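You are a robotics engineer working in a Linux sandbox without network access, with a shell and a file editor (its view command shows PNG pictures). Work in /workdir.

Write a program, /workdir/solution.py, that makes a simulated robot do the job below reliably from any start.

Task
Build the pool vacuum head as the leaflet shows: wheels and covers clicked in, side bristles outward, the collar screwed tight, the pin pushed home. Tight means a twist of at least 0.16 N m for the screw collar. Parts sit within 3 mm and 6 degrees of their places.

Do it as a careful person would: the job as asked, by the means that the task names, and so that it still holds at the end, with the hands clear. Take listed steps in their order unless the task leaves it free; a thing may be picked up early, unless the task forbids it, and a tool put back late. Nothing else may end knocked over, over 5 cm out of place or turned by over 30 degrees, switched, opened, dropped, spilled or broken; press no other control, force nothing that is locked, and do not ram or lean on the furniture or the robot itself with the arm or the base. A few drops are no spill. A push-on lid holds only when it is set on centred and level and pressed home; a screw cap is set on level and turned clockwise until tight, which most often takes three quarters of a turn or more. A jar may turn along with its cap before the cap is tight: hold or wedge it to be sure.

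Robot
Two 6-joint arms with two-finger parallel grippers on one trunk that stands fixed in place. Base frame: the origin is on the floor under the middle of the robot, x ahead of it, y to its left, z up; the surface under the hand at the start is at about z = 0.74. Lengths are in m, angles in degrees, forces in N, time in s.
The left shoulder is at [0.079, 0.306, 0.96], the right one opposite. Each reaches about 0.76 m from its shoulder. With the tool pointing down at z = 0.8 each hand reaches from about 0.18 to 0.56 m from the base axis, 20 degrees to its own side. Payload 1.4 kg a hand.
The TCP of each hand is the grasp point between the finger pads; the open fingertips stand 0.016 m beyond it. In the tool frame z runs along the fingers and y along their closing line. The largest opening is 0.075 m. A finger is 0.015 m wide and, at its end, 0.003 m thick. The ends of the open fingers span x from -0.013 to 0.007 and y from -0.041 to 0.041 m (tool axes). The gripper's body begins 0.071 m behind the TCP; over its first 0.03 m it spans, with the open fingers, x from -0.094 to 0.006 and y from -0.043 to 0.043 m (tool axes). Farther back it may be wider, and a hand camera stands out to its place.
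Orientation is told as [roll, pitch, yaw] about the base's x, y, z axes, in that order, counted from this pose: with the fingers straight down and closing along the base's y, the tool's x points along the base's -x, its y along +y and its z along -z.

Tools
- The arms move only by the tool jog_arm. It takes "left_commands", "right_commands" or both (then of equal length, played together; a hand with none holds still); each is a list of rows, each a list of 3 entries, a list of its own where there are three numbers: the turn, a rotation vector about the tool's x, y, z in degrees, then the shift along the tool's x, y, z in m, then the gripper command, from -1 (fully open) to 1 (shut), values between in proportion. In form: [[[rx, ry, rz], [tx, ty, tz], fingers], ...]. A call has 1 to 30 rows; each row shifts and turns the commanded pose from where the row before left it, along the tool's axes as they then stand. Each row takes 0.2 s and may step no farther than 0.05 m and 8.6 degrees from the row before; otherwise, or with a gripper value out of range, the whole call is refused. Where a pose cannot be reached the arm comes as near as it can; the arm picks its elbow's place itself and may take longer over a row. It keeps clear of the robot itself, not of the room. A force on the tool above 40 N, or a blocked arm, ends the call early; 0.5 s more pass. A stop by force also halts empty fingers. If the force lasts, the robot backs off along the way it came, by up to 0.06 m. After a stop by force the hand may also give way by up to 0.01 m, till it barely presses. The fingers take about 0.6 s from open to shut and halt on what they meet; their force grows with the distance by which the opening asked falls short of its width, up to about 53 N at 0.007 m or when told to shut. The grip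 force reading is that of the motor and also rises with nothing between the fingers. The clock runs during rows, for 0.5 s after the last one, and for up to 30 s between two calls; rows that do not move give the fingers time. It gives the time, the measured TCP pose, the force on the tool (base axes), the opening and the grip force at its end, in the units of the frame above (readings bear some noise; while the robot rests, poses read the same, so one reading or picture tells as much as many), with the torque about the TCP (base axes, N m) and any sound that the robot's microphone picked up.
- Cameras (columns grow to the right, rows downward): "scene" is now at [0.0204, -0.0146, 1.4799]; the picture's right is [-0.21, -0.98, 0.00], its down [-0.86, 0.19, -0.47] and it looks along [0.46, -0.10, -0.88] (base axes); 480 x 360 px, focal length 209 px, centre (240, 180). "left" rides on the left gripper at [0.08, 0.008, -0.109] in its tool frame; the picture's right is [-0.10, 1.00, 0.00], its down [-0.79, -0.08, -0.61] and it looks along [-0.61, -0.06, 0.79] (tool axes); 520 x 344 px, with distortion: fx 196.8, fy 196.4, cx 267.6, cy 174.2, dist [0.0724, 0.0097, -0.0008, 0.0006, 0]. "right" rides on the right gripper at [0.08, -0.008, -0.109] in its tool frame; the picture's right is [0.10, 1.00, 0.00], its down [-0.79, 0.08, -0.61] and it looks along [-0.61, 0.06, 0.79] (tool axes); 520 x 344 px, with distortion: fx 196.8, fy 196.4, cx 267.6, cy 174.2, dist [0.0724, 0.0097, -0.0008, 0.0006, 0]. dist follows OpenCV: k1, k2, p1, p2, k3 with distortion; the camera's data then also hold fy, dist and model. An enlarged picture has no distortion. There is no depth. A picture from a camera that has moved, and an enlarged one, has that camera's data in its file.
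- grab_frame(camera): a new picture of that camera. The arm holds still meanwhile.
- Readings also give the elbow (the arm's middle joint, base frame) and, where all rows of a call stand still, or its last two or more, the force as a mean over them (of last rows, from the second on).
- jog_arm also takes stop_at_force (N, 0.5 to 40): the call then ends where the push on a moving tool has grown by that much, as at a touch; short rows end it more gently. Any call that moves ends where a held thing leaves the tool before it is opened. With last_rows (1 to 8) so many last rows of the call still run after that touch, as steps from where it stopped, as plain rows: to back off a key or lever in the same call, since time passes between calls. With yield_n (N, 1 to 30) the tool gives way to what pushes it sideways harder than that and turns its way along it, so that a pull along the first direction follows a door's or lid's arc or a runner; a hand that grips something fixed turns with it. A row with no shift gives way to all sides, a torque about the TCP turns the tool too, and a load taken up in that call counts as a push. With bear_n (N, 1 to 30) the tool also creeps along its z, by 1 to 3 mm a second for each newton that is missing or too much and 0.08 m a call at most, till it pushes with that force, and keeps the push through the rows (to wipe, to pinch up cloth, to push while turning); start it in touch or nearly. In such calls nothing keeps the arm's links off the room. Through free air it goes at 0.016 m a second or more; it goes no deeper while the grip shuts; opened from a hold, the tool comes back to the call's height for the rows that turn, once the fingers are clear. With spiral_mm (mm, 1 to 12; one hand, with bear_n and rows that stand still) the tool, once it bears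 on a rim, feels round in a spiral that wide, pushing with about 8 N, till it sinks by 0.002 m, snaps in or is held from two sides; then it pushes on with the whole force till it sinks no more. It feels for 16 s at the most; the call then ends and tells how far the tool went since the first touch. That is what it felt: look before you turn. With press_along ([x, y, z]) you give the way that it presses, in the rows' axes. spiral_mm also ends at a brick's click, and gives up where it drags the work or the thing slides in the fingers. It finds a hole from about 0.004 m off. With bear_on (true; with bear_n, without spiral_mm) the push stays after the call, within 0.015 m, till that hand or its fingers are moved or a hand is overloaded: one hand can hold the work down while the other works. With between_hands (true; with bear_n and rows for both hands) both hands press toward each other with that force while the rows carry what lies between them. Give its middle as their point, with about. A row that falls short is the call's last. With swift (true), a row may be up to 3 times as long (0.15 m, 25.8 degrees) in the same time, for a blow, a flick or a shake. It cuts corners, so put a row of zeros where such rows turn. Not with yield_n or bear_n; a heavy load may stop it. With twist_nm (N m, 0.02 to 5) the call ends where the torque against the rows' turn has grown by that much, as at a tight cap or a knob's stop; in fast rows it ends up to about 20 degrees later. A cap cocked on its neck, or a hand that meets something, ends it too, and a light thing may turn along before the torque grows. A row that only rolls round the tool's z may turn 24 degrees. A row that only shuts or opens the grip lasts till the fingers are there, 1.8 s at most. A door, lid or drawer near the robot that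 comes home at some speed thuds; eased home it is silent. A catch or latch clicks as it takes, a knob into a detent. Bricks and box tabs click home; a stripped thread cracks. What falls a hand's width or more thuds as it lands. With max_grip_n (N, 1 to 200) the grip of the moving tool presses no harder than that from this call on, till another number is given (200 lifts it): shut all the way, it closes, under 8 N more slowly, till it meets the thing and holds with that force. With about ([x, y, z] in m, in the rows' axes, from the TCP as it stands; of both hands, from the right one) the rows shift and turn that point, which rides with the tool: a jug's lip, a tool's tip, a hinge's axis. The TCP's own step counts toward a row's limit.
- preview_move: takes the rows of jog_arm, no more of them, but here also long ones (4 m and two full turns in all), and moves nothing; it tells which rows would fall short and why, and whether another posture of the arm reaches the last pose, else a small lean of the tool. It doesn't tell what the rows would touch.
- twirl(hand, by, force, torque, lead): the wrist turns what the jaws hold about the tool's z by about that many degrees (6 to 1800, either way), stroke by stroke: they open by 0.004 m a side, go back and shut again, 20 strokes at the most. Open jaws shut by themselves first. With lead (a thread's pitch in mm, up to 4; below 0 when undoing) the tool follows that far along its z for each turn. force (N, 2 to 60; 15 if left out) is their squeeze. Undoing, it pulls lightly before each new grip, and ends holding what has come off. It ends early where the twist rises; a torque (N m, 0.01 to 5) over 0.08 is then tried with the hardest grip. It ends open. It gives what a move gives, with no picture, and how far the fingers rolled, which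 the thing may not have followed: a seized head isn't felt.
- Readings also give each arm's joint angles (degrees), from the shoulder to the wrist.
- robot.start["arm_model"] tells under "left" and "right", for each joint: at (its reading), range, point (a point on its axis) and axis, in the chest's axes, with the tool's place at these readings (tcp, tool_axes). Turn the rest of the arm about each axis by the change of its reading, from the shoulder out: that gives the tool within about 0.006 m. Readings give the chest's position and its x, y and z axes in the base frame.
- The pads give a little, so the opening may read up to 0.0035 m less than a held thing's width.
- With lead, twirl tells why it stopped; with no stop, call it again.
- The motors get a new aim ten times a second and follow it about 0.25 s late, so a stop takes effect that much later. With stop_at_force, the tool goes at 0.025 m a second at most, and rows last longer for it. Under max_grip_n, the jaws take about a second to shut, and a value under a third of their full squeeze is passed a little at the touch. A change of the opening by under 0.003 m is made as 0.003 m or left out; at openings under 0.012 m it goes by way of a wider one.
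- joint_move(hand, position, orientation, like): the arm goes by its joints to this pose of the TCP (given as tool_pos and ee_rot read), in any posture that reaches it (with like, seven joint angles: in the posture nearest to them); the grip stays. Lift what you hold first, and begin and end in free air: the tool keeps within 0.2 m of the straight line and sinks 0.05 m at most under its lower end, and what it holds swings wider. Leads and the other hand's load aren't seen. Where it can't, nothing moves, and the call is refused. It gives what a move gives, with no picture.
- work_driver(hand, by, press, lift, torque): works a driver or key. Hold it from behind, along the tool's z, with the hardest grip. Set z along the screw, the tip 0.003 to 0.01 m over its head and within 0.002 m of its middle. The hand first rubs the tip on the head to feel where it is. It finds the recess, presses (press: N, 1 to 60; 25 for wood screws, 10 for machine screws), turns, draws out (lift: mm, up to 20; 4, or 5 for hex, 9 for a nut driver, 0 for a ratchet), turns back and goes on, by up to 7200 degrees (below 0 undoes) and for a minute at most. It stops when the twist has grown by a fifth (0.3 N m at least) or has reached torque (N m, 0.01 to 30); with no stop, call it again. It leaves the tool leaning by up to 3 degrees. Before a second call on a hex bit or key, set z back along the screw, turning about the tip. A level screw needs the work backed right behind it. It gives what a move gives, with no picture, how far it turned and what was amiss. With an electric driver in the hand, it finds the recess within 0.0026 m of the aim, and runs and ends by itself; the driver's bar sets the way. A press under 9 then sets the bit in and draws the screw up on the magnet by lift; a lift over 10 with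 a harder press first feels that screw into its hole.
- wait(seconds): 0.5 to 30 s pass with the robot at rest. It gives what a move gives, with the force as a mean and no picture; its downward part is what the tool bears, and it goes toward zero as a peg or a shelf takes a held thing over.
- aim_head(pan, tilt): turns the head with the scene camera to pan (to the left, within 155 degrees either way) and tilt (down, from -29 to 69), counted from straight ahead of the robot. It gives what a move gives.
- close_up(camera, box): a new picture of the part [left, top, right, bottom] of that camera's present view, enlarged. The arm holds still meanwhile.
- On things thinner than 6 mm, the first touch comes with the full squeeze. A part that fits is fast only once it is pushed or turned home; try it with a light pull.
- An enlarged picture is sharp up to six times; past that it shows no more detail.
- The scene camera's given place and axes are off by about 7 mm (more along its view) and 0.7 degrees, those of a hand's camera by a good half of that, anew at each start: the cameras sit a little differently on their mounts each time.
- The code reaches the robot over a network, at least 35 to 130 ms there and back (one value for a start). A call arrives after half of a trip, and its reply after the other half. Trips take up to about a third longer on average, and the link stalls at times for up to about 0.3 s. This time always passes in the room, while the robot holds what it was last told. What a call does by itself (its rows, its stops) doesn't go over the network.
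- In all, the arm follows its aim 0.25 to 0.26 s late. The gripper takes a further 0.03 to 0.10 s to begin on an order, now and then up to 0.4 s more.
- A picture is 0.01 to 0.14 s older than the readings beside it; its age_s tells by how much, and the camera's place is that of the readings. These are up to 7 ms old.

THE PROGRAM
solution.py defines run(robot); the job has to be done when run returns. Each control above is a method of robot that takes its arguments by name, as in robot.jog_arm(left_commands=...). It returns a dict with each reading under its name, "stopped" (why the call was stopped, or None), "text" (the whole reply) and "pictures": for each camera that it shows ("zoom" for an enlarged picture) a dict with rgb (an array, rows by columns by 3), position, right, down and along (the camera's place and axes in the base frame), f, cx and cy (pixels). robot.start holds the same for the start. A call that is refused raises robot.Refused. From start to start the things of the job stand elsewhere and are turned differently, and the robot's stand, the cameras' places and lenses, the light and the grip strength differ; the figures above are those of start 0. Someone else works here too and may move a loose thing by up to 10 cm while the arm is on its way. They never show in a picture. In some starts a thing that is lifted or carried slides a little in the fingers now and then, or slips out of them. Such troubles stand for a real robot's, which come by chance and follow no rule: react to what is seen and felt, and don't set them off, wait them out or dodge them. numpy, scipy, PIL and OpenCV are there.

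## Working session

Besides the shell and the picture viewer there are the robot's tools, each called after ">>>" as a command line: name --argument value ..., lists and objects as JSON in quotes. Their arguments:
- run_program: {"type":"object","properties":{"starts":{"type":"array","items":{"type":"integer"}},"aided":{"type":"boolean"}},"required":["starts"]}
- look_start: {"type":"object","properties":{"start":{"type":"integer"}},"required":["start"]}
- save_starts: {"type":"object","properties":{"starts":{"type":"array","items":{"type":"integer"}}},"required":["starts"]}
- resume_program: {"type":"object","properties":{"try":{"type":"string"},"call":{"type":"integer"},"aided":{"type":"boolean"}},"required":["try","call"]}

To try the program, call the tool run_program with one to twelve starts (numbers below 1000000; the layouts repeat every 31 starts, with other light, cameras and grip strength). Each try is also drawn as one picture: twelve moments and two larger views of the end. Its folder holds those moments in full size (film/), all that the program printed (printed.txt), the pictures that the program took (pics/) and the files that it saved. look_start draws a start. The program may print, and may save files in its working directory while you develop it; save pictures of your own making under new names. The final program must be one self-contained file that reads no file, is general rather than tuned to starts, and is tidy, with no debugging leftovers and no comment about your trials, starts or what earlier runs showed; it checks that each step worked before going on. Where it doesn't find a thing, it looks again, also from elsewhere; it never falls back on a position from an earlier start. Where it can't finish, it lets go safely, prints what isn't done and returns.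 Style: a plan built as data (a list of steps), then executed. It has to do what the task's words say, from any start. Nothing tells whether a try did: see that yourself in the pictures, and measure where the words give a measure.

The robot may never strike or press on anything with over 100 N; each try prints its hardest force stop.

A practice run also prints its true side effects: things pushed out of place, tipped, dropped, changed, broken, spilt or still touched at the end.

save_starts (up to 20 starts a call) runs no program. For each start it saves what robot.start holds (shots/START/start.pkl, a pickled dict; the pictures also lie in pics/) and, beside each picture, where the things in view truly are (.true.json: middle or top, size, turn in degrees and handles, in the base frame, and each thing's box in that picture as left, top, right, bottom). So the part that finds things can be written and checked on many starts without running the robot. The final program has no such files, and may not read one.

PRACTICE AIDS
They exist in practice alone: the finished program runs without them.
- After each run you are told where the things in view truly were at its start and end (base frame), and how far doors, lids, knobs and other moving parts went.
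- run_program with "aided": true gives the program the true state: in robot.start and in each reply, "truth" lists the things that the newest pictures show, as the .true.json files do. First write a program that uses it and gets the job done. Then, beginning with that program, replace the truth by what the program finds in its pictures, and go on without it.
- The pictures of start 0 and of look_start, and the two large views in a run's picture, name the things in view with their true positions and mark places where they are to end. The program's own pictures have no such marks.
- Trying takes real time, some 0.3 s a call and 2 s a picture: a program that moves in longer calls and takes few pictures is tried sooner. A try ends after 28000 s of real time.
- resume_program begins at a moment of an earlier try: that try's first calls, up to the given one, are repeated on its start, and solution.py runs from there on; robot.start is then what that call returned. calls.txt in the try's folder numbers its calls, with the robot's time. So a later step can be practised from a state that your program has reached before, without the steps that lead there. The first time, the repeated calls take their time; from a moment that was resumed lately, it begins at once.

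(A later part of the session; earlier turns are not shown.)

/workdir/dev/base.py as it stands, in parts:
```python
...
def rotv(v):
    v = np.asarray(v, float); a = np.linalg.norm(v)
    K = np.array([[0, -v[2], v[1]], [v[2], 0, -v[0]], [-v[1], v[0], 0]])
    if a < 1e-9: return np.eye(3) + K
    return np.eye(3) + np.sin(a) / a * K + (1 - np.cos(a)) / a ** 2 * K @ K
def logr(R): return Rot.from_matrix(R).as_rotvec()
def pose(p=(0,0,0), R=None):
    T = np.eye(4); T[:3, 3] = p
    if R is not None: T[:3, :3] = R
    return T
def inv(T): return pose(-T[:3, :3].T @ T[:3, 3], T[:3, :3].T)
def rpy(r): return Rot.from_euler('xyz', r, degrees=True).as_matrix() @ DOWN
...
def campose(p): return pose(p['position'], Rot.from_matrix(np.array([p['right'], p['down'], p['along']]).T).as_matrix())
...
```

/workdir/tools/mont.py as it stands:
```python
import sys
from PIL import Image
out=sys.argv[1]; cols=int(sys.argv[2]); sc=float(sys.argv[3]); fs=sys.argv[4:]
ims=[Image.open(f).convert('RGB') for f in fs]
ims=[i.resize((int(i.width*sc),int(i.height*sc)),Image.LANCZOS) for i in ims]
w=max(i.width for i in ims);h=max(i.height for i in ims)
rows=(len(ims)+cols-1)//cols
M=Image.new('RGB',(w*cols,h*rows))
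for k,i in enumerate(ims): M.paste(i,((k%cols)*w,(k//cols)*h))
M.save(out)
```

View /workdir/tmp/a.png

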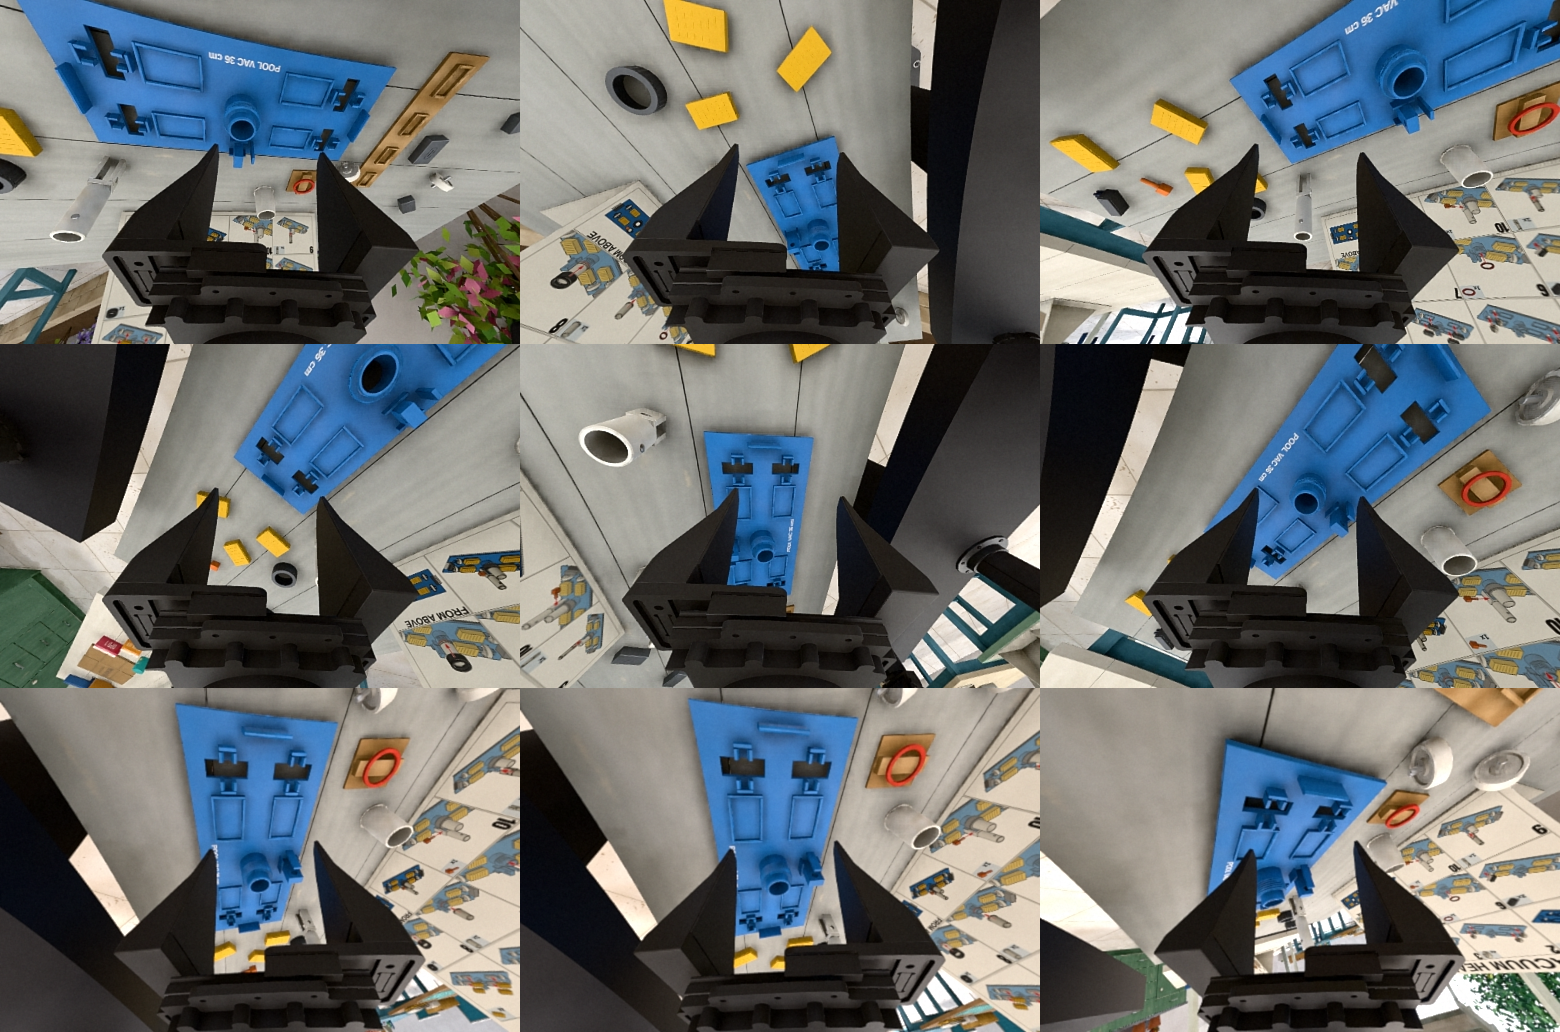

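```bash
cd /workdir; python3 - <<'EOF'
import sys; sys.path.insert(0,'dev')
from base import *
np.set_printoptions(precision=2,suppress=True,linewidth=200)
D=pickle.load(open('runs/004_start13/log.pkl','rb')); st=D['start']
for i,e in enumerate(D['log']):
    s=e['side']; r=e['r']; T=pose(r[s+'_tool_pos'],rpy(r[s+'_ee_rot']))
    ex={k:v for k,v in r.items() if not k.startswith(('left_','right_','time','stopped')) and 'allow' not in k}
    if ex or i in(0,1,24,25,26): print(i,s[0],e['cmd'][:3,3],(e['cmd'][:3,3]-T[:3,3])*1e3,r[s+'_joint angles'],ex)
print(st['left_tool_pos'],st['right_tool_pos'])
EOF
```

```text
0 r [0.31 0.11 0.86] [  2.21  86.65 -46.13] [48.2, 25.1, 0.0, 90.2, 52.2, 90.0, 44.3] {'right hand out of reach, approached as far as the arm can': 'row 6 (row 6: the arm would meet the other arm; short by 0.009 m and 1.0 degrees)', 'chest position': [-0.0001, -0.0001, 0.96], 'chest axes': [[1.0, 0.0, 0.0], [0.0, 1.0, 0.0], [0.0, 0.0, 1.0]], 'head pan, tilt': [-0.9, 66.4]}
1 r [ 0.32 -0.18  0.87] [ -5.65  71.69 -57.19] [20.0, 10.5, 0.0, 107.0, 66.2, 93.5, -43.8] {'chest position': [-0.0001, -0.0001, 0.96], 'chest axes': [[1.0, 0.0, 0.0], [0.0, 1.0, 0.0], [0.0, 0.0, 1.0]], 'head pan, tilt': [-0.9, 66.4]}
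2 r [ 0.32 -0.    0.86] [  6.79  86.76 -49.54] [35.3, 15.0, 0.0, 102.8, 58.7, 95.7, 68.6] {'chest position': [-0.0001, -0.0001, 0.96], 'chest axes': [[1.0, 0.0, 0.0], [0.0, 1.0, 0.0], [0.0, 0.0, 1.0]], 'head pan, tilt': [-0.9, 66.4]}
3 r [ 0.33 -0.02  0.89] [ -0.14  79.73 -48.66] [26.9, 26.7, 0.0, 83.1, 83.0, 87.2, 86.0] {'chest position': [-0.0001, -0.0001, 0.96], 'chest axes': [[1.0, 0.0, 0.0], [0.0, 1.0, 0.0], [0.0, 0.0, 1.0]], 'head pan, tilt': [-0.9, 66.4]}
4 r [ 0.35 -0.08  0.89] [ -2.04  80.73 -45.5 ] [30.8, 30.3, 0.0, 79.2, 84.9, 87.4, -59.1] {'chest position': [-0.0001, -0.0001, 0.96], 'chest axes': [[1.0, 0.0, 0.0], [0.0, 1.0, 0.0], [0.0, 0.0, 1.0]], 'head pan, tilt': [-0.9, 66.4]}
5 r [0.33 0.13 0.86] [  5.11  92.5  -25.39] [42.9, 41.6, 0.0, 70.3, 73.3, 82.0, 98.0] {'chest position': [-0.0001, -0.0001, 0.96], 'chest axes': [[1.0, 0.0, 0.0], [0.0, 1.0, 0.0], [0.0, 0.0, 1.0]], 'head pan, tilt': [-0.9, 66.4]}
6 r [ 0.33 -0.17  0.89] [  2.59  74.36 -56.35] [20.5, 11.8, 0.0, 101.7, 73.0, 93.6, -56.7] {'chest position': [-0.0001, -0.0001, 0.96], 'chest axes': [[1.0, 0.0, 0.0], [0.0, 1.0, 0.0], [0.0, 0.0, 1.0]], 'head pan, tilt': [-0.9, 66.4]}
7 r [ 0.34 -0.12  0.85] [ -0.25  86.63 -57.12] [22.3, 27.5, 0.0, 90.5, 77.4, 87.1, -41.8] {'chest position': [-0.0001, -0.0001, 0.96], 'chest axes': [[1.0, 0.0, 0.0], [0.0, 1.0, 0.0], [0.0, 0.0, 1.0]], 'head pan, tilt': [-0.9, 66.4]}
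8 r [ 0.33 -0.11  0.86] [  3.76  81.76 -50.86] [36.2, 21.2, 0.0, 101.4, 67.7, 105.6, -30.1] {'chest position': [-0.0001, -0.0001, 0.96], 'chest axes': [[1.0, 0.0, 0.0], [0.0, 1.0, 0.0], [0.0, 0.0, 1.0]], 'head pan, tilt': [-0.9, 66.4]}
9 r [ 0.32 -0.14  0.86] [  1.67  81.96 -56.14] [25.4, 9.6, 0.0, 109.9, 60.8, 101.3, -13.0] {'chest position': [-0.0001, -0.0001, 0.96], 'chest axes': [[1.0, 0.0, 0.0], [0.0, 1.0, 0.0], [0.0, 0.0, 1.0]], 'head pan, tilt': [-0.9, 66.4]}
10 r [ 0.34 -0.08  0.85] [  0.34  84.65 -54.99] [33.4, 31.7, 0.0, 85.6, 77.6, 94.1, -37.0] {'chest position': [-0.0001, -0.0001, 0.96], 'chest axes': [[1.0, 0.0, 0.0], [0.0, 1.0, 0.0], [0.0, 0.0, 1.0]], 'head pan, tilt': [-0.9, 66.4]}
11 r [ 0.35 -0.15  0.88] [ -0.49  82.14 -54.14] [19.6, 6.4, 0.0, 108.0, 63.9, 85.0, -76.7] {'chest position': [-0.0001, -0.0001, 0.96], 'chest axes': [[1.0, 0.0, 0.0], [0.0, 1.0, 0.0], [0.0, 0.0, 1.0]], 'head pan, tilt': [-0.9, 66.4]}
12 r [ 0.29 -0.05  0.86] [  0.26  80.15 -54.  ] [42.3, 14.6, 0.0, 103.2, 62.6, 100.8, 3.5] {'chest position': [-0.0001, -0.0001, 0.96], 'chest axes': [[1.0, 0.0, 0.0], [0.0, 1.0, 0.0], [0.0, 0.0, 1.0]], 'head pan, tilt': [-0.9, 66.4]}
13 r [ 0.32 -0.05  0.86] [ -1.05  82.56 -50.42] [26.7, 26.2, 0.0, 91.2, 71.3, 82.1, 10.2] {'chest position': [-0.0001, -0.0001, 0.96], 'chest axes': [[1.0, 0.0, 0.0], [0.0, 1.0, 0.0], [0.0, 0.0, 1.0]], 'head pan, tilt': [-0.9, 66.4]}
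14 r [ 0.32 -0.02  0.85] [  4.49  82.05 -43.97] [37.2, 15.5, 0.0, 106.7, 49.6, 90.1, 1.4] {'chest position': [-0.0001, -0.0001, 0.96], 'chest axes': [[1.0, 0.0, 0.0], [0.0, 1.0, 0.0], [0.0, 0.0, 1.0]], 'head pan, tilt': [-0.9, 66.4]}
15 r [0.29 0.06 0.85] [ -2.87  85.03 -46.75] [44.7, 22.6, 0.0, 96.5, 54.1, 90.3, 43.6] {'chest position': [-0.0001, -0.0001, 0.96], 'chest axes': [[1.0, 0.0, 0.0], [0.0, 1.0, 0.0], [0.0, 0.0, 1.0]], 'head pan, tilt': [-0.9, 66.4]}
16 r [0.35 0.07 0.88] [  8.93  85.77 -35.52] [46.1, 32.9, 0.0, 76.8, 65.1, 87.0, -17.9] {'right hand out of reach, approached as far as the arm can': 'row 10 (row 10: the arm would meet the other arm; short by 0.003 m and 4.0 degrees)', 'chest position': [-0.0001, -0.0001, 0.96], 'chest axes': [[1.0, 0.0, 0.0], [0.0, 1.0, 0.0], [0.0, 0.0, 1.0]], 'head pan, tilt': [-0.9, 66.4]}
17 r [ 0.31 -0.07  0.89] [ 64.23  52.64 -41.25] [34.3, 8.4, 0.0, 108.5, 65.8, 85.0, 34.8] {'chest position': [-0.0001, -0.0001, 0.96], 'chest axes': [[1.0, 0.0, 0.0], [0.0, 1.0, 0.0], [0.0, 0.0, 1.0]], 'head pan, tilt': [-0.9, 66.4]}
18 r [ 0.31 -0.01  0.86] [ 47.28  66.71 -41.35] [39.8, -0.5, 0.0, 124.8, 49.2, 88.3, 116.0] {'right hand out of reach, approached as far as the arm can': 'row 12 (row 12: joint 6 at its end (1 is at the shoulder); short by 0.003 m and 3.0 degrees)', 'chest position': [-0.0001, -0.0001, 0.96], 'chest axes': [[1.0, 0.0, 0.0], [0.0, 1.0, 0.0], [0.0, 0.0, 1.0]], 'head pan, tilt': [-0.9, 66.4]}
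19 r [0.26 0.04 0.85] [ 30.64  52.02 -47.63] [59.7, 20.9, 0.0, 96.8, 71.1, 104.1, 101.3] {'chest position': [-0.0001, -0.0001, 0.96], 'chest axes': [[1.0, 0.0, 0.0], [0.0, 1.0, 0.0], [0.0, 0.0, 1.0]], 'head pan, tilt': [-0.9, 66.4]}
20 r [0.33 0.09 0.86] [108.12 107.04 -47.02] [59.4, 21.5, 0.0, 96.0, 71.1, 104.1, 97.4] {'right hand out of reach, approached as far as the arm can': 'row 1 (row 1: the arm would meet the other arm; short by 0.004 m and 3.0 degrees)', 'chest position': [-0.0001, -0.0001, 0.96], 'chest axes': [[1.0, 0.0, 0.0], [0.0, 1.0, 0.0], [0.0, 0.0, 1.0]], 'head pan, tilt': [-0.9, 66.4]}
21 r [ 0.34 -0.02  0.87] [223.01   8.81 -47.08] [68.9, 22.7, 0.0, 95.4, 78.4, 88.5, 55.2] {'chest position': [-0.0001, -0.0001, 0.96], 'chest axes': [[1.0, 0.0, 0.0], [0.0, 1.0, 0.0], [0.0, 0.0, 1.0]], 'head pan, tilt': [-0.9, 66.4]}
22 r [0.3  0.   0.86] [170.73   5.56 -43.35] [71.2, 21.4, 0.0, 96.7, 80.1, 93.4, 116.3] {'right hand out of reach, approached as far as the arm can': 'row 10 (row 10: joint 6 at its end (1 is at the shoulder); short by 0.002 m and 6.0 degrees)', 'chest position': [-0.0001, -0.0001, 0.96], 'chest axes': [[1.0, 0.0, 0.0], [0.0, 1.0, 0.0], [0.0, 0.0, 1.0]], 'head pan, tilt': [-0.9, 66.4]}
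23 r [ 0.34 -0.11  0.85] [212.74   9.78 -71.64] [54.6, 9.2, 0.0, 115.5, 74.1, 73.4, 3.1] {'chest position': [-0.0001, -0.0001, 0.96], 'chest axes': [[1.0, 0.0, 0.0], [0.0, 1.0, 0.0], [0.0, 0.0, 1.0]], 'head pan, tilt': [-0.9, 66.4]}
24 l [0.33 0.12 0.87] [-0.98  1.97 -8.32] [44.2, 13.6, 0.0, 113.9, 41.9, 99.0, -40.2] {'chest position': [-0.0001, -0.0001, 0.96], 'chest axes': [[1.0, 0.0, 0.0], [0.0, 1.0, 0.0], [0.0, 0.0, 1.0]], 'head pan, tilt': [-0.9, 66.4]}
25 l [0.35 0.04 0.89] [ 16.24 -68.38  12.3 ] [44.3, 17.5, 0.0, 109.6, 44.4, 98.7, -40.9] {'left hand out of reach, approached as far as the arm can': 'row 1 (row 1: the arm would meet the other arm; short by 0.007 m and 2.0 degrees)', 'chest position': [-0.0001, -0.0001, 0.96], 'chest axes': [[1.0, 0.0, 0.0], [0.0, 1.0, 0.0], [0.0, 0.0, 1.0]], 'head pan, tilt': [-0.9, 66.4]}
26 l [0.33 0.09 0.85] [ 11.85 -62.35  24.81] [35.1, 2.3, 0.0, 145.4, 2.9, 92.6, -31.6] {'chest position': [-0.0001, -0.0001, 0.96], 'chest axes': [[1.0, 0.0, 0.0], [0.0, 1.0, 0.0], [0.0, 0.0, 1.0]], 'head pan, tilt': [-0.9, 66.4]}
27 l [0.36 0.06 0.89] [ 21.22 -68.11  14.46] [34.9, 4.8, 0.0, 125.2, 30.6, 83.7, -51.1] {'chest position': [-0.0001, -0.0001, 0.96], 'chest axes': [[1.0, 0.0, 0.0], [0.0, 1.0, 0.0], [0.0, 0.0, 1.0]], 'head pan, tilt': [-0.9, 66.4]}
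28 l [0.34 0.06 0.85] [  9.39 -62.02  17.32] [35.1, 4.8, 0.0, 137.5, 9.8, 84.9, -38.0] {'chest position': [-0.0001, -0.0001, 0.96], 'chest axes': [[1.0, 0.0, 0.0], [0.0, 1.0, 0.0], [0.0, 0.0, 1.0]], 'head pan, tilt': [-0.9, 66.4]}
29 l [0.32 0.08 0.84] [  7.76 -58.96  23.1 ] [31.6, 16.0, 0.0, 124.5, 27.1, 86.5, -6.2] {'chest position': [-0.0001, -0.0001, 0.96], 'chest axes': [[1.0, 0.0, 0.0], [0.0, 1.0, 0.0], [0.0, 0.0, 1.0]], 'head pan, tilt': [-0.9, 66.4]}
30 l [ 0.33 -0.03  0.84] [  3.9  -78.54  17.49] [49.6, 18.7, 0.0, 121.4, 18.4, 112.3, 34.0] {'left hand out of reach, approached as far as the arm can': 'row 6 (row 6: the arm would meet the other arm; short by 0.011 m and 5.0 degrees)', 'chest position': [-0.0001, -0.0001, 0.96], 'chest axes': [[1.0, 0.0, 0.0], [0.0, 1.0, 0.0], [0.0, 0.0, 1.0]], 'head pan, tilt': [-0.9, 66.4]}
31 l [0.33 0.13 0.84] [ -0.61 -68.49  29.77] [25.4, 8.2, 0.0, 138.2, 14.0, 90.9, -28.4] {'chest position': [-0.0001, -0.0001, 0.96], 'chest axes': [[1.0, 0.0, 0.0], [0.0, 1.0, 0.0], [0.0, 0.0, 1.0]], 'head pan, tilt': [-0.9, 66.4]}
32 l [0.3  0.06 0.86] [  4.18 -69.26  30.69] [44.9, -2.8, 0.0, 152.4, 7.7, 118.6, 107.0] {'chest position': [-0.0001, -0.0001, 0.96], 'chest axes': [[1.0, 0.0, 0.0], [0.0, 1.0, 0.0], [0.0, 0.0, 1.0]], 'head pan, tilt': [-0.9, 66.4]}
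33 l [0.34 0.14 0.84] [  8.25 -71.17  27.5 ] [22.1, 3.5, 0.0, 142.5, 13.2, 85.3, -48.7] {'chest position': [-0.0001, -0.0001, 0.96], 'chest axes': [[1.0, 0.0, 0.0], [0.0, 1.0, 0.0], [0.0, 0.0, 1.0]], 'head pan, tilt': [-0.9, 66.4]}
34 l [0.27 0.04 0.89] [ 14.21 -72.98  40.47] [52.2, -1.1, 0.0, 139.4, 28.3, 119.2, 80.4] {'chest position': [-0.0001, -0.0001, 0.96], 'chest axes': [[1.0, 0.0, 0.0], [0.0, 1.0, 0.0], [0.0, 0.0, 1.0]], 'head pan, tilt': [-0.9, 66.4]}
35 l [0.33 0.05 0.85] [  4.05 -73.84  21.11] [36.1, 16.3, 0.0, 121.7, 35.0, 110.0, 71.0] {'chest position': [-0.0001, -0.0001, 0.96], 'chest axes': [[1.0, 0.0, 0.0], [0.0, 1.0, 0.0], [0.0, 0.0, 1.0]], 'head pan, tilt': [-0.9, 66.4]}
36 l [0.32 0.03 0.87] [ 13.65 -82.86  34.69] [44.0, 15.7, 0.0, 121.5, 30.8, 101.7, 2.6] {'chest position': [-0.0001, -0.0001, 0.96], 'chest axes': [[1.0, 0.0, 0.0], [0.0, 1.0, 0.0], [0.0, 0.0, 1.0]], 'head pan, tilt': [-0.9, 66.4]}
37 l [0.29 0.1  0.87] [ 10.04 -72.73  40.45] [25.7, -8.5, 0.0, 151.9, 11.5, 94.8, 49.5] {'chest position': [-0.0001, -0.0001, 0.96], 'chest axes': [[1.0, 0.0, 0.0], [0.0, 1.0, 0.0], [0.0, 0.0, 1.0]], 'head pan, tilt': [-0.9, 66.4]}
38 l [ 0.36 -0.    0.84] [ -1.82 -79.42   5.34] [36.8, 23.1, 0.0, 110.5, 31.3, 80.0, -48.3] {'chest position': [-0.0001, -0.0001, 0.96], 'chest axes': [[1.0, 0.0, 0.0], [0.0, 1.0, 0.0], [0.0, 0.0, 1.0]], 'head pan, tilt': [-0.9, 66.4]}
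39 l [ 0.33 -0.11  0.84] [ -12.53 -103.87    3.9 ] [43.8, 30.8, 0.0, 97.8, 33.2, 83.2, 0.1] {'left hand out of reach, approached as far as the arm can': 'row 7 (row 7: the arm would meet the other arm; short by 0.006 m and 4.0 degrees)', 'chest position': [-0.0001, -0.0001, 0.96], 'chest axes': [[1.0, 0.0, 0.0], [0.0, 1.0, 0.0], [0.0, 0.0, 1.0]], 'head pan, tilt': [-0.9, 66.4]}
40 l [0.33 0.08 0.87] [ -47.36 -100.68   28.35] [7.9, 13.8, 0.0, 127.1, 19.0, 72.5, 43.2] {'chest position': [-0.0001, -0.0001, 0.96], 'chest axes': [[1.0, 0.0, 0.0], [0.0, 1.0, 0.0], [0.0, 0.0, 1.0]], 'head pan, tilt': [-0.9, 66.4]}
41 l [0.33 0.05 0.87] [-49.45 -95.65  15.46] [28.5, 15.6, 0.0, 117.1, 29.6, 84.3, -45.9] {'chest position': [-0.0001, -0.0001, 0.96], 'chest axes': [[1.0, 0.0, 0.0], [0.0, 1.0, 0.0], [0.0, 0.0, 1.0]], 'head pan, tilt': [-0.9, 66.4]}
42 l [0.31 0.15 0.86] [-74.74 -99.58  35.78] [12.1, 6.4, 0.0, 143.4, -0.9, 83.0, -56.6] {'chest position': [-0.0001, -0.0001, 0.96], 'chest axes': [[1.0, 0.0, 0.0], [0.0, 1.0, 0.0], [0.0, 0.0, 1.0]], 'head pan, tilt': [-0.9, 66.4]}
43 l [0.33 0.08 0.84] [-58.47 -97.48  20.65] [24.5, 12.5, 0.0, 132.2, 10.4, 84.3, -55.9] {'chest position': [-0.0001, -0.0001, 0.96], 'chest axes': [[1.0, 0.0, 0.0], [0.0, 1.0, 0.0], [0.0, 0.0, 1.0]], 'head pan, tilt': [-0.9, 66.4]}
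44 l [0.31 0.04 0.87] [ -39.39 -107.7    32.62] [13.1, 5.3, 0.0, 142.9, 4.3, 74.2, 66.7] {'chest position': [-0.0001, -0.0001, 0.96], 'chest axes': [[1.0, 0.0, 0.0], [0.0, 1.0, 0.0], [0.0, 0.0, 1.0]], 'head pan, tilt': [-0.9, 66.4]}
45 l [0.33 0.07 0.87] [-49.11 -97.11  20.88] [26.3, 10.2, 0.0, 125.2, 23.2, 85.9, -55.2] {'chest position': [-0.0001, -0.0001, 0.96], 'chest axes': [[1.0, 0.0, 0.0], [0.0, 1.0, 0.0], [0.0, 0.0, 1.0]], 'head pan, tilt': [-0.9, 66.4]}
46 l [ 0.34 -0.    0.89] [ -22.61 -101.14   11.59] [38.2, 13.9, 0.0, 113.5, 33.7, 90.8, -37.1] {'chest position': [-0.0001, -0.0001, 0.96], 'chest axes': [[1.0, 0.0, 0.0], [0.0, 1.0, 0.0], [0.0, 0.0, 1.0]], 'head pan, tilt': [-0.9, 66.4]}
47 l [0.3  0.06 0.89] [ -40.85 -104.4    35.18] [26.6, 6.3, 0.0, 127.8, 29.0, 102.9, 49.6] {'chest position': [-0.0001, -0.0001, 0.96], 'chest axes': [[1.0, 0.0, 0.0], [0.0, 1.0, 0.0], [0.0, 0.0, 1.0]], 'head pan, tilt': [-0.9, 66.4]}
[0.297, 0.1518, 1.0046] [0.314, -0.1137, 0.9654]
```

```bash
cd /workdir
python3 - <<'EOF'
import cv2, numpy as np
im=cv2.imread('runs/002_start0/pics/006_zoom.png')
src=np.float32([[41,178],[652,58],[742,291],[81,431]])/1.6-0.2
s=4.0
def P(x,y): return [(190-y)*s,(95-x)*s]
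dst=np.float32([P(75,180),P(75,-180),P(-75,-180),P(-75,180)])
H=cv2.getPerspectiveTransform(src.astype(np.float32),dst)
o=cv2.warpPerspective(im,H,(int(380*s),int(180*s)),flags=cv2.INTER_CUBIC)
for y in range(-180,181,20):
    u=int(P(0,y)[0]); cv2.line(o,(u,0),(u,12),(0,0,255),1); cv2.putText(o,str(y),(u-12,26),0,0.45,(0,0,255),1)
    for x in range(-80,81,20): cv2.circle(o,(u,int(P(x,0)[1])),1,(0,255,255),-1)
for x in range(-80,81,20):
    v=int(P(x,0)[1]); cv2.putText(o,str(x),(2,v+4),0,0.45,(0,0,255),1)
cv2.imwrite('tmp/a.png',o)
EOF
```

```text
(no output)
```

View /workdir/tmp/a.png

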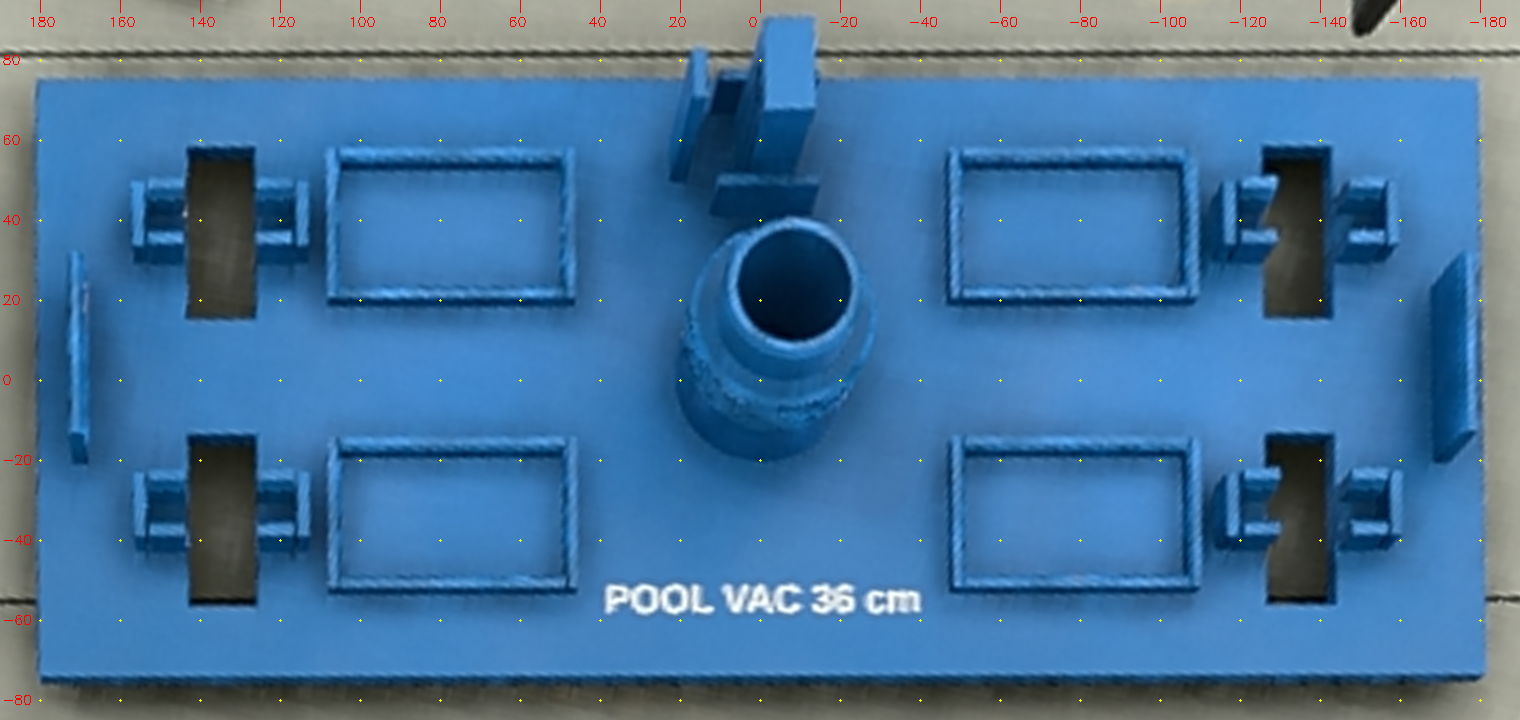

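```bash
cd /workdir; cat > dev/vis.py <<'EOF'
import cv2
from scipy.spatial import ConvexHull
MM = 1e-3
AXES = {'z': np.eye(3), 'x': np.array([[0, 0, 1.], [1, 0, 0], [0, 1, 0]]), 'y': np.array([[0, 1., 0], [0, 0, 1], [1, 0, 0]])}

class Shape:
    """Convex solids (which hide things) and the edges that a picture shows; built in mm."""
    def __init__(s):
        s.solids, s.lines, s.rims, s.barrels, s.corners = [], [], [], [], []
    def solid(s, pts):
        pts = np.array(pts, float) * MM
        eq = ConvexHull(pts).equations
        s.solids.append(eq[np.unique(eq.round(6), axis=0, return_index=True)[1]]); s.corners.append(pts)
    def loop(s, pts, closed=True):
        pts = np.array(pts, float) * MM
        s.lines += list(zip(pts, np.roll(pts, -1, 0)))[:None if closed else -1]
    def prism(s, outline, axis, lo, hi, edges=True):
        a, b = (np.array([[u, v, w] for u, v in outline], float) @ AXES[axis].T for w in (lo, hi))
        s.solid(np.r_[a, b])
        if edges:
            s.loop(a); s.loop(b); s.lines += list(zip(a * MM, b * MM))
    def box(s, x, y, z, edges=True):
        s.prism([(x[0], y[0]), (x[1], y[0]), (x[1], y[1]), (x[0], y[1])], 'z', *z, edges)
    def rim(s, r, h, axis='z', at=(0, 0)):
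        s.rims.append((AXES[axis], np.array([*at, h]) * MM, r * MM))
    def round(s, r, lo, hi, axis='z', at=(0, 0), rims=(0, 1), hides=True):
        if hides:
            a = np.arange(20) * np.pi / 10
            s.prism(np.c_[np.cos(a), np.sin(a)] * r + at, axis, lo, hi, False)
        for i in rims: s.rim(r, (lo, hi)[i], axis, at)
        s.barrels.append((AXES[axis], np.array(at) * MM, r * MM, lo * MM, hi * MM))
    def samples(s, eye, gap):
        """Points on the edges and outlines as seen from eye, and their tangents."""
        lines = list(s.lines); P, D = [], []
        for A, at, r, lo, hi in s.barrels:
            e = (eye @ A)[:2] - at; d = max(np.linalg.norm(e), r * 1.001)
            for sg in (-1, 1):
                a = np.arctan2(e[1], e[0]) + sg * np.arccos(r / d); c = at + r * np.array([np.cos(a), np.sin(a)])
                lines.append((A @ [*c, lo], A @ [*c, hi]))
        if lines:
            a, b = np.array(lines).transpose(1, 0, 2); L = np.linalg.norm(b - a, axis=1)
            n = np.floor(L / gap + 0.37).astype(int); i = np.repeat(np.arange(len(n)), n)
            t = (np.arange(n.sum()) - np.repeat(np.cumsum(n) - n, n) + 0.5) / n[i]
            P.append(a[i] + t[:, None] * (b - a)[i]); D.append((b - a)[i] / L[i, None])
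        for A, c, r in s.rims:
            n = max(8, int(2 * np.pi * r / gap)); a = (np.arange(n) + 0.3) * 2 * np.pi / n
            P.append((c + r * np.c_[np.cos(a), np.sin(a), 0 * a]) @ A.T); D.append(np.c_[-np.sin(a), np.cos(a), 0 * a] @ A.T)
        return np.vstack(P), np.vstack(D)
    def hides(s, P, eye, grow=-0.00012):
        """Which of the points P a solid hides from eye."""
        if not s.solids or not len(P): return np.zeros(len(P), bool)
        E = np.vstack(s.solids).astype(np.float32); first = np.cumsum([0] + [len(e) for e in s.solids[:-1]])
        a = E[:, :3] @ P.T.astype(np.float32) + (E[:, 3:] - np.float32(grow)); b = (E[:, :3] @ eye + E[:, 3] - grow).astype(np.float32)[:, None]
        t = a / np.where(np.abs(a - b) < 1e-9, np.float32(1e-9), a - b)
        enter = np.maximum.reduceat(np.where(a > 0, np.where(b > 0, np.float32(9), t), np.float32(0)), first)
        leave = np.minimum.reduceat(np.where(b > 0, t, np.float32(1)), first)
        return (enter < leave).any(0)

def apply(T, P): return P @ T[:3, :3].T + T[:3, 3]

class Picture:
    def __init__(s, p, T=None):
        s.rgb = p['rgb']; s.f = p['f']; s.c = np.array([p['cx'], p['cy']]) - 0.5
        s.T = campose(p) if T is None else T
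        s.size = np.array(s.rgb.shape[1::-1])
        s.img = cv2.GaussianBlur(np.sqrt(s.rgb.astype(np.float32) + 4) * 16, (0, 0), 0.7)
    def pixels(s, C): return C[..., :2] / np.maximum(C[..., 2:], 1e-3) * s.f + s.c
    def project(s, P): return s.pixels(apply(inv(s.T), np.atleast_2d(P)))
    def ray(s, u): 
        u = np.atleast_2d(u); return np.c_[(u - s.c) / s.f, np.ones(len(u))] @ s.T[:3, :3].T
    def on_level(s, u, z):
        r = s.ray(u); return s.T[:3, 3] + r * ((z - s.T[2, 3]) / r[:, 2:])

def visible(shape, T, pic, others=(), gap_px=5, gap=None):
    eye = apply(inv(T), pic.T[:3, 3])
    if gap is None: gap = gap_px * max(0.1, abs(pic.T[:3, 2] @ (T[:3, 3] - pic.T[:3, 3]))) / pic.f
    P, D = shape.samples(eye, gap); M = inv(pic.T) @ T; C = apply(M, P); u = pic.pixels(C)
    i = np.flatnonzero((C[:, 2] > 0.02) & (u > 3).all(1) & (u < pic.size - 4).all(1))
    i = i[~shape.hides(P[i], eye)]
    for o, To, grow in others:
        i = i[~o.hides(apply(inv(To) @ T, P[i]), apply(inv(To), pic.T[:3, 3]), grow)]
    t = pic.pixels(C[i] + 1e-4 * D[i] @ M[:3, :3].T) - u[i]; L = np.linalg.norm(t, axis=1)
    keep = L > 0.2 * 1e-4 * pic.f / C[i, 2]; i = i[keep]; t = t[keep] / L[keep, None]
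    return P[i], u[i], np.c_[-t[:, 1], t[:, 0]], i

def edge_marks(img, u, n, reach, K=4, floor=1.6):
    """The strongest steps of colour along the normals n: their offsets in px and their strengths."""
    o = np.arange(-reach - 2, reach + 3, dtype=np.float32); t = np.c_[n[:, 1], -n[:, 0]]
    g = []
    for side in (-1.5, 0, 1.5):
        xy = ((u + side * t)[:, None] + o[None, :, None] * n[:, None]).astype(np.float32)
        v = cv2.remap(img, xy[..., 0], xy[..., 1], cv2.INTER_LINEAR, borderMode=cv2.BORDER_REPLICATE).reshape(len(u), len(o), -1)
        g.append((v[:, 2:] - v[:, :-2]) / 2)
    m = np.linalg.norm(sum(g) / 3, axis=2) - 0.5 * np.linalg.norm(g[0] - g[2], axis=2)
    a, b, c = m[:, :-2], m[:, 1:-1], m[:, 2:]
    peak = np.where((b > a) & (b >= c) & (b > floor), b, 0)
    off = o[2:-2] + np.clip(0.5 * (a - c) / np.minimum(a - 2 * b + c, -1e-6), -0.5, 0.5)
    k = np.argsort(-peak * np.exp(-0.5 * (o[2:-2] / reach) ** 2), axis=1)[:, :K]
    return np.take_along_axis(off, k, 1), np.take_along_axis(peak, k, 1)

def pick_marks(r, w, sigma):
    """Soft choice among each point's marks: the residual and its weight."""
    like = w / (w + 5) * np.exp(-0.5 * (r / sigma) ** 2); k = like.argmax(1)[:, None]
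    return np.take_along_axis(r, k, 1)[:, 0], np.take_along_axis(like, k, 1)[:, 0]

def slopes(pic, T, P, n):
    """How a twist (shift, turn) of the shape in its own frame moves each point along its normal."""
    M = inv(pic.T) @ T; C = apply(M, P)
    g = np.c_[n, -(n * C[:, :2]).sum(1) / C[:, 2]] * (pic.f / C[:, 2:]) @ M[:3, :3]
    return pic.pixels(C), np.c_[g, np.cross(P, g)]
def twist(x): return pose(x[:3], rotv(x[3:]))
def untwist(T): return np.r_[T[:3, 3], logr(T[:3, :3])]

def fit(shape, T, pics, info, others=(), reaches=(10, 5, 3), T0=None, gap_px=5):
    T0 = T if T0 is None else T0
    for reach in reaches:
        data = []
        for pic in pics:
            P, u, n, _ = visible(shape, T, pic, others, gap_px)
            if len(P): data.append((pic, P, u, n, *edge_marks(pic.img, u, n, reach)))
        if not data: return T, 0.0, info, 0
        for sigma in np.geomspace(reach * 0.6, max(0.7, reach * 0.2), 6):
            H = info.copy(); b = -info @ untwist(inv(T0) @ T); good = []
            for pic, P, u, n, off, w in data:
                v, J = slopes(pic, T, P, n)
                r, like = pick_marks(off - ((v - u) * n).sum(1)[:, None], w, sigma)
                k = like / (4 * sigma ** 2)
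                H += (J.T * k) @ J; b += J.T @ (k * r); good.append(like)
            T = T @ twist(np.linalg.solve(H, b))
    good = np.concatenate(good)
    return T, good.mean(), H, len(good)

def shift_search(shape, T, pic, others, reach, img=None, gap_px=5):
    P, u, n, _ = visible(shape, T, pic, others, gap_px)
    img = pic.img if img is None else img
    b = cv2.GaussianBlur(img, (0, 0), 1.2); gx = cv2.Sobel(b, -1, 1, 0) / 8; gy = cv2.Sobel(b, -1, 0, 1) / 8
    if b.ndim == 2: gx = gx[..., None]; gy = gy[..., None]
    xx, yy, xy = (gx * gx).sum(2), (gy * gy).sum(2), (gx * gy).sum(2); m = xx + yy + 9
    A, B = (np.pad(v / m, reach + 1) for v in (xx - yy, 2 * xy)); S = 0
    for (x, y), (c, s_) in zip(np.round(u).astype(int) + 1, n):
        S = S + (c * c - s_ * s_) * A[y:y + 2 * reach + 1, x:x + 2 * reach + 1] + 2 * c * s_ * B[y:y + 2 * reach + 1, x:x + 2 * reach + 1]
    j, i = np.unravel_index(np.argmax(S), S.shape)
    return np.array([i - reach, j - reach]), S.max() / len(u), u.mean(0)

def draw(pic, items, scale=2, others=(), crop=None):
    im = cv2.resize(pic.rgb, None, fx=scale, fy=scale, interpolation=cv2.INTER_CUBIC).copy()
    for k, (shape, T) in enumerate(items):
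        _, u, n, _ = visible(shape, T, pic, others, 3)
        for p in u: cv2.circle(im, tuple(np.round(((p + 0.5) * scale - 0.5) * 16).astype(int)), 10, [(255, 0, 0), (0, 255, 0), (255, 0, 255), (255, 255, 0)][k % 4], -1, cv2.LINE_AA, 4)
    return im
def save(fn, ims, cols=3):
    h = max(i.shape[0] for i in ims); w = max(i.shape[1] for i in ims); M = np.zeros((h * -(-len(ims) // cols), w * cols, 3), np.uint8)
    for k, i in enumerate(ims): M[k // cols * h:k // cols * h + i.shape[0], k % cols * w:k % cols * w + i.shape[1]] = i
    cv2.imwrite(fn, M[..., ::-1])
def undist(p):
    K = np.array([[p['f'], 0, p['cx'] - .5], [0, p['fy'], p['cy'] - .5], [0, 0, 1]]); f = 215.
    K2 = np.array([[f, 0, p['cx'] - .5], [0, f, p['cy'] - .5], [0, 0, 1]])
    return dict(p, rgb=cv2.undistort(p['rgb'], K, np.array(p['dist']), None, K2), f=f)
EOF
cat > dev/lib.py <<'EOF'
import os
_d=os.path.dirname(__file__)
for _f in ('base.py','vis.py','shapes.py'): exec(open(os.path.join(_d,_f)).read())
np.set_printoptions(precision=2,suppress=True,linewidth=200)
EOF
cat > dev/shapes.py <<'EOF'
DECK=dict(hx=75,hy=180,th=4,sy=134.5,sx=36,sw=8.7,sl=21.5, fy=78,fl=31,fw=19,fh=5,ft=3,fc=1.5,fch=2,
  ty=170,tt=1.5,tl=21,tH=18, br=20.5,bh=34,sr=16,sh=46,si=13.5, lx=58,lw=11,lt=6,lh=48)
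def deck_shape(g=DECK,level=9):
    g=type('G',(),g); s=Shape()
    s.loop([(-g.hx,-g.hy,0),(g.hx,-g.hy,0),(g.hx,g.hy,0),(-g.hx,g.hy,0)])
    for a in(-1,1):
        for b in(-1,1):
            x,y=a*g.sx,b*g.sy
            s.loop([(x-g.sl,y-g.sw,0),(x+g.sl,y-g.sw,0),(x+g.sl,y+g.sw,0),(x-g.sl,y+g.sw,0)])
            if level>0:
                y=b*g.fy
                s.box((x-g.fw,x+g.fw),(y-g.fl,y+g.fl),(0,g.fh))
        if level>0: s.box((-g.tl,g.tl),(a*g.ty-g.tt,a*g.ty+g.tt),(0,g.tH))
    if level>0:
        s.round(g.br,0,g.bh); s.round(g.sr,g.bh,g.sh); s.rim(g.si,g.sh)
        s.box((g.lx-g.lw,g.lx+g.lw),(-g.lt,g.lt),(0,g.lh))
    return s
def hand_shape(w):
    s=Shape(); h=w*500
    for sg in(-1,1):
        s.solid([(x,sg*(h+t),z) for x,t,z in [(-3,0,16),(3,0,16),(0,3,16),(7,0,0),(-13,0,0),(-3,7,0),(6,0,-71),(-60,0,-71),(6,30,-71),(-60,30,-71)]])
    s.box((-94,8),(-50,50),(-140,-68),False)
    return s
EOF
cat > dev/g1.py <<'EOF'
from lib import *
D=pickle.load(open('../runs/004_start13/log.pkl','rb'))
Td=pose([0.3457,0,0.755]); out=[]; ims=[]
s0=deck_shape(level=0); s1=deck_shape()
for k,e in enumerate(D['log']):
    s=e['side']; r=e['r']; Tt=pose(r[s+'_tool_pos'],rpy(r[s+'_ee_rot'])); oth=[(hand_shape(.075),Tt,0.004)]
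    pic=Picture(undist(e['pic'])); rgb=pic.rgb.astype(np.float32)
    blue=np.clip(((rgb[...,2]-rgb[...,0])/(rgb[...,2]+rgb[...,0]+30)-0.1)*400,0,80)
    best=None
    for roll in np.radians([-6,-3,0,3,6]):
        T=pic.T@pose(R=rotv([0,0,roll]))@inv(pic.T)@Td
        d,sc,um=shift_search(s0,T,pic,oth,35,blue)
        a=pic.ray(um)[0];b=pic.ray(um+d)[0]; v=np.cross(a,b)/np.linalg.norm(a)/np.linalg.norm(b)
        T=pose(pic.T[:3,3])@pose(R=rotv(v))@pose(-pic.T[:3,3])@T
        p2=Picture(undist(e['pic'])); p2.img=cv2.GaussianBlur(blue,(0,0),.7)
        info=np.diag([1/.02**2]*3+[1/.1**2]*3)
        T,q,H,n=fit(s0,T,[p2],info,oth,(16,10,6,3))
        T,q,H,n=fit(s0,T,[pic],info,oth,(3,2))
        if best is None or q>best[1]: best=(T,q,n)
    T,q,n=best; E=inv(pic.T)@T@inv(Td)@pic.T
    out.append(inv(T)@pic.T); print(k,s[0],'%.2f'%q,n,E[:3,3]*1e3,np.degrees(logr(E[:3,:3])),end=' | ' if k%2==0 else '\n')
    if k%6==1: ims.append(draw(pic,[(s1,T),(hand_shape(.075),Tt)] if 0 else [(s1,T)],1,oth))
pickle.dump(out,open('../tmp/cams.pkl','wb')); save('../tmp/a.png',ims,3)
EOF
cd dev; time python3 g1.py
```

```text
0 r 0.57 223 [12.34 -5.23 -1.88] [-1.74 -0.28  1.43] | 1 r 0.64 64 [7.57 1.14 0.81] [ 0.42 -1.51  0.5 ]
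2 r 0.60 174 [ 4.88 -3.17 -1.56] [-0.18  0.16  1.58] | 3 r 0.63 144 [ 0.38 -0.99  0.46] [ 0.77 -0.08  1.17]
4 r 0.68 105 [ 6.02 -1.22  1.58] [-0.69 -0.89  0.16] | 5 r 0.69 167 [ 2.06 -1.59 -5.42] [0.92 0.47 1.43]
6 r 0.67 78 [-1.08  1.79 -0.63] [ 0.39 -0.43  0.83] | 7 r 0.61 66 [3.13 4.15 2.11] [ 0.82 -0.22  1.39]
8 r 0.63 64 [13.67  1.05  1.73] [-0.21 -2.3   0.26] | 9 r 0.69 109 [ 3.21 -1.75  1.06] [-0.57 -0.77  1.24]
10 r 0.67 71 [ 5.61 -1.11  2.54] [-0.56 -0.35  0.55] | 11 r 0.62 119 [ 6.   -1.89  0.09] [-0.48 -1.71  0.12]
12 r 0.70 130 [ 5.7  -1.    0.54] [-0.59 -0.3   1.08] | 13 r 0.69 158 [ 4.57 -1.78  0.85] [-0.1  -0.27  1.28]
14 r 0.69 164 [6.43 0.23 1.34] [-0.89 -0.38  0.93] | 15 r 0.59 223 [ 8.32 -5.1  -2.3 ] [-1.03  0.1   1.34]
16 r 0.69 126 [ 5.25 -0.82  1.9 ] [-1.23  0.41  0.55] | 17 r 0.65 167 [ 7.07 -2.19 -1.82] [-0.45 -0.41  1.41]
18 r 0.67 122 [ 2.85 -1.42 -2.4 ] [0.83 0.07 2.24] | 19 r 0.45 176 [-11.33 -24.71   7.34] [-2.84  0.84  3.54]
20 r 0.50 178 [ -1.8  -12.51  -4.43] [-1.01  0.43  2.22] | 21 r 0.79 24 [6.93 1.86 4.47] [1.85 0.29 1.31]
22 r 0.53 115 [-13.3   -9.76  -6.91] [0.5  1.39 2.25] | 23 r 0.79 28 [ 6.68 -0.59 -0.33] [-0.23  0.22  1.14]
24 l 0.58 170 [11.97  9.54  2.88] [ 2.63 -3.49  4.13] | 25 l 0.60 166 [10.88 10.25  1.65] [ 2.52 -3.65  4.25]
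26 l 0.57 147 [9.06 3.98 3.71] [ 2.35 -2.7   3.63] | 27 l 0.41 158 [53.26  5.81 -1.34] [ 2.07 -9.87 -5.65]
28 l 0.55 166 [6.94 3.81 3.78] [ 2.35 -2.71  4.15] | 29 l 0.61 177 [ 7.75 12.65  3.51] [ 3.38 -2.06  3.83]
30 l 0.48 274 [3.51 3.36 3.69] [ 0.04 -1.05  5.45] | 31 l 0.61 129 [9.35 5.63 2.95] [ 2.59 -2.73  3.97]
32 l 0.51 215 [8.43 0.06 6.11] [-0.98 -2.99  4.95] | 33 l 0.53 112 [14.88  2.48  0.92] [ 2.01 -4.45  2.63]
34 l 0.52 179 [10.72 -3.69  6.88] [-2.05 -2.68  5.02] | 35 l 0.45 232 [5.14 4.87 5.46] [-0.06 -1.92  5.68]
36 l 0.55 177 [ 7.1  12.28  4.45] [ 2.35 -2.38  4.87] | 37 l 0.59 173 [ 8.06 -2.05  5.6 ] [-0.08 -1.86  4.83]
38 l 0.40 165 [20.97 -2.45  0.62] [-0.99 -6.05  1.54] | 39 l 0.65 195 [4.96 8.83 4.43] [ 2.19 -1.46  3.95]
40 l 0.58 141 [4.03 0.11 3.57] [-0.18 -1.63  4.42] | 41 l 0.58 158 [7.28 7.53 2.75] [ 2.59 -3.08  4.  ]
42 l 0.62 84 [12.62  3.41 -1.36] [ 2.67 -3.66  3.11] | 43 l 0.50 148 [8.96 4.26 2.81] [ 2.23 -3.62  2.99]
44 l 0.68 160 [0.28 1.95 8.69] [ 0.49 -0.14  4.53] | 45 l 0.59 149 [9.28 5.85 3.11] [ 2.34 -3.66  3.51]
46 l 0.59 153 [9.34 7.38 2.7 ] [ 2.49 -3.08  3.84] | 47 l 0.59 176 [7.71 0.58 1.68] [-0.44 -1.92  4.99]
real	0m6.609s
user	0m6.103s
sys	0m1.069s
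```

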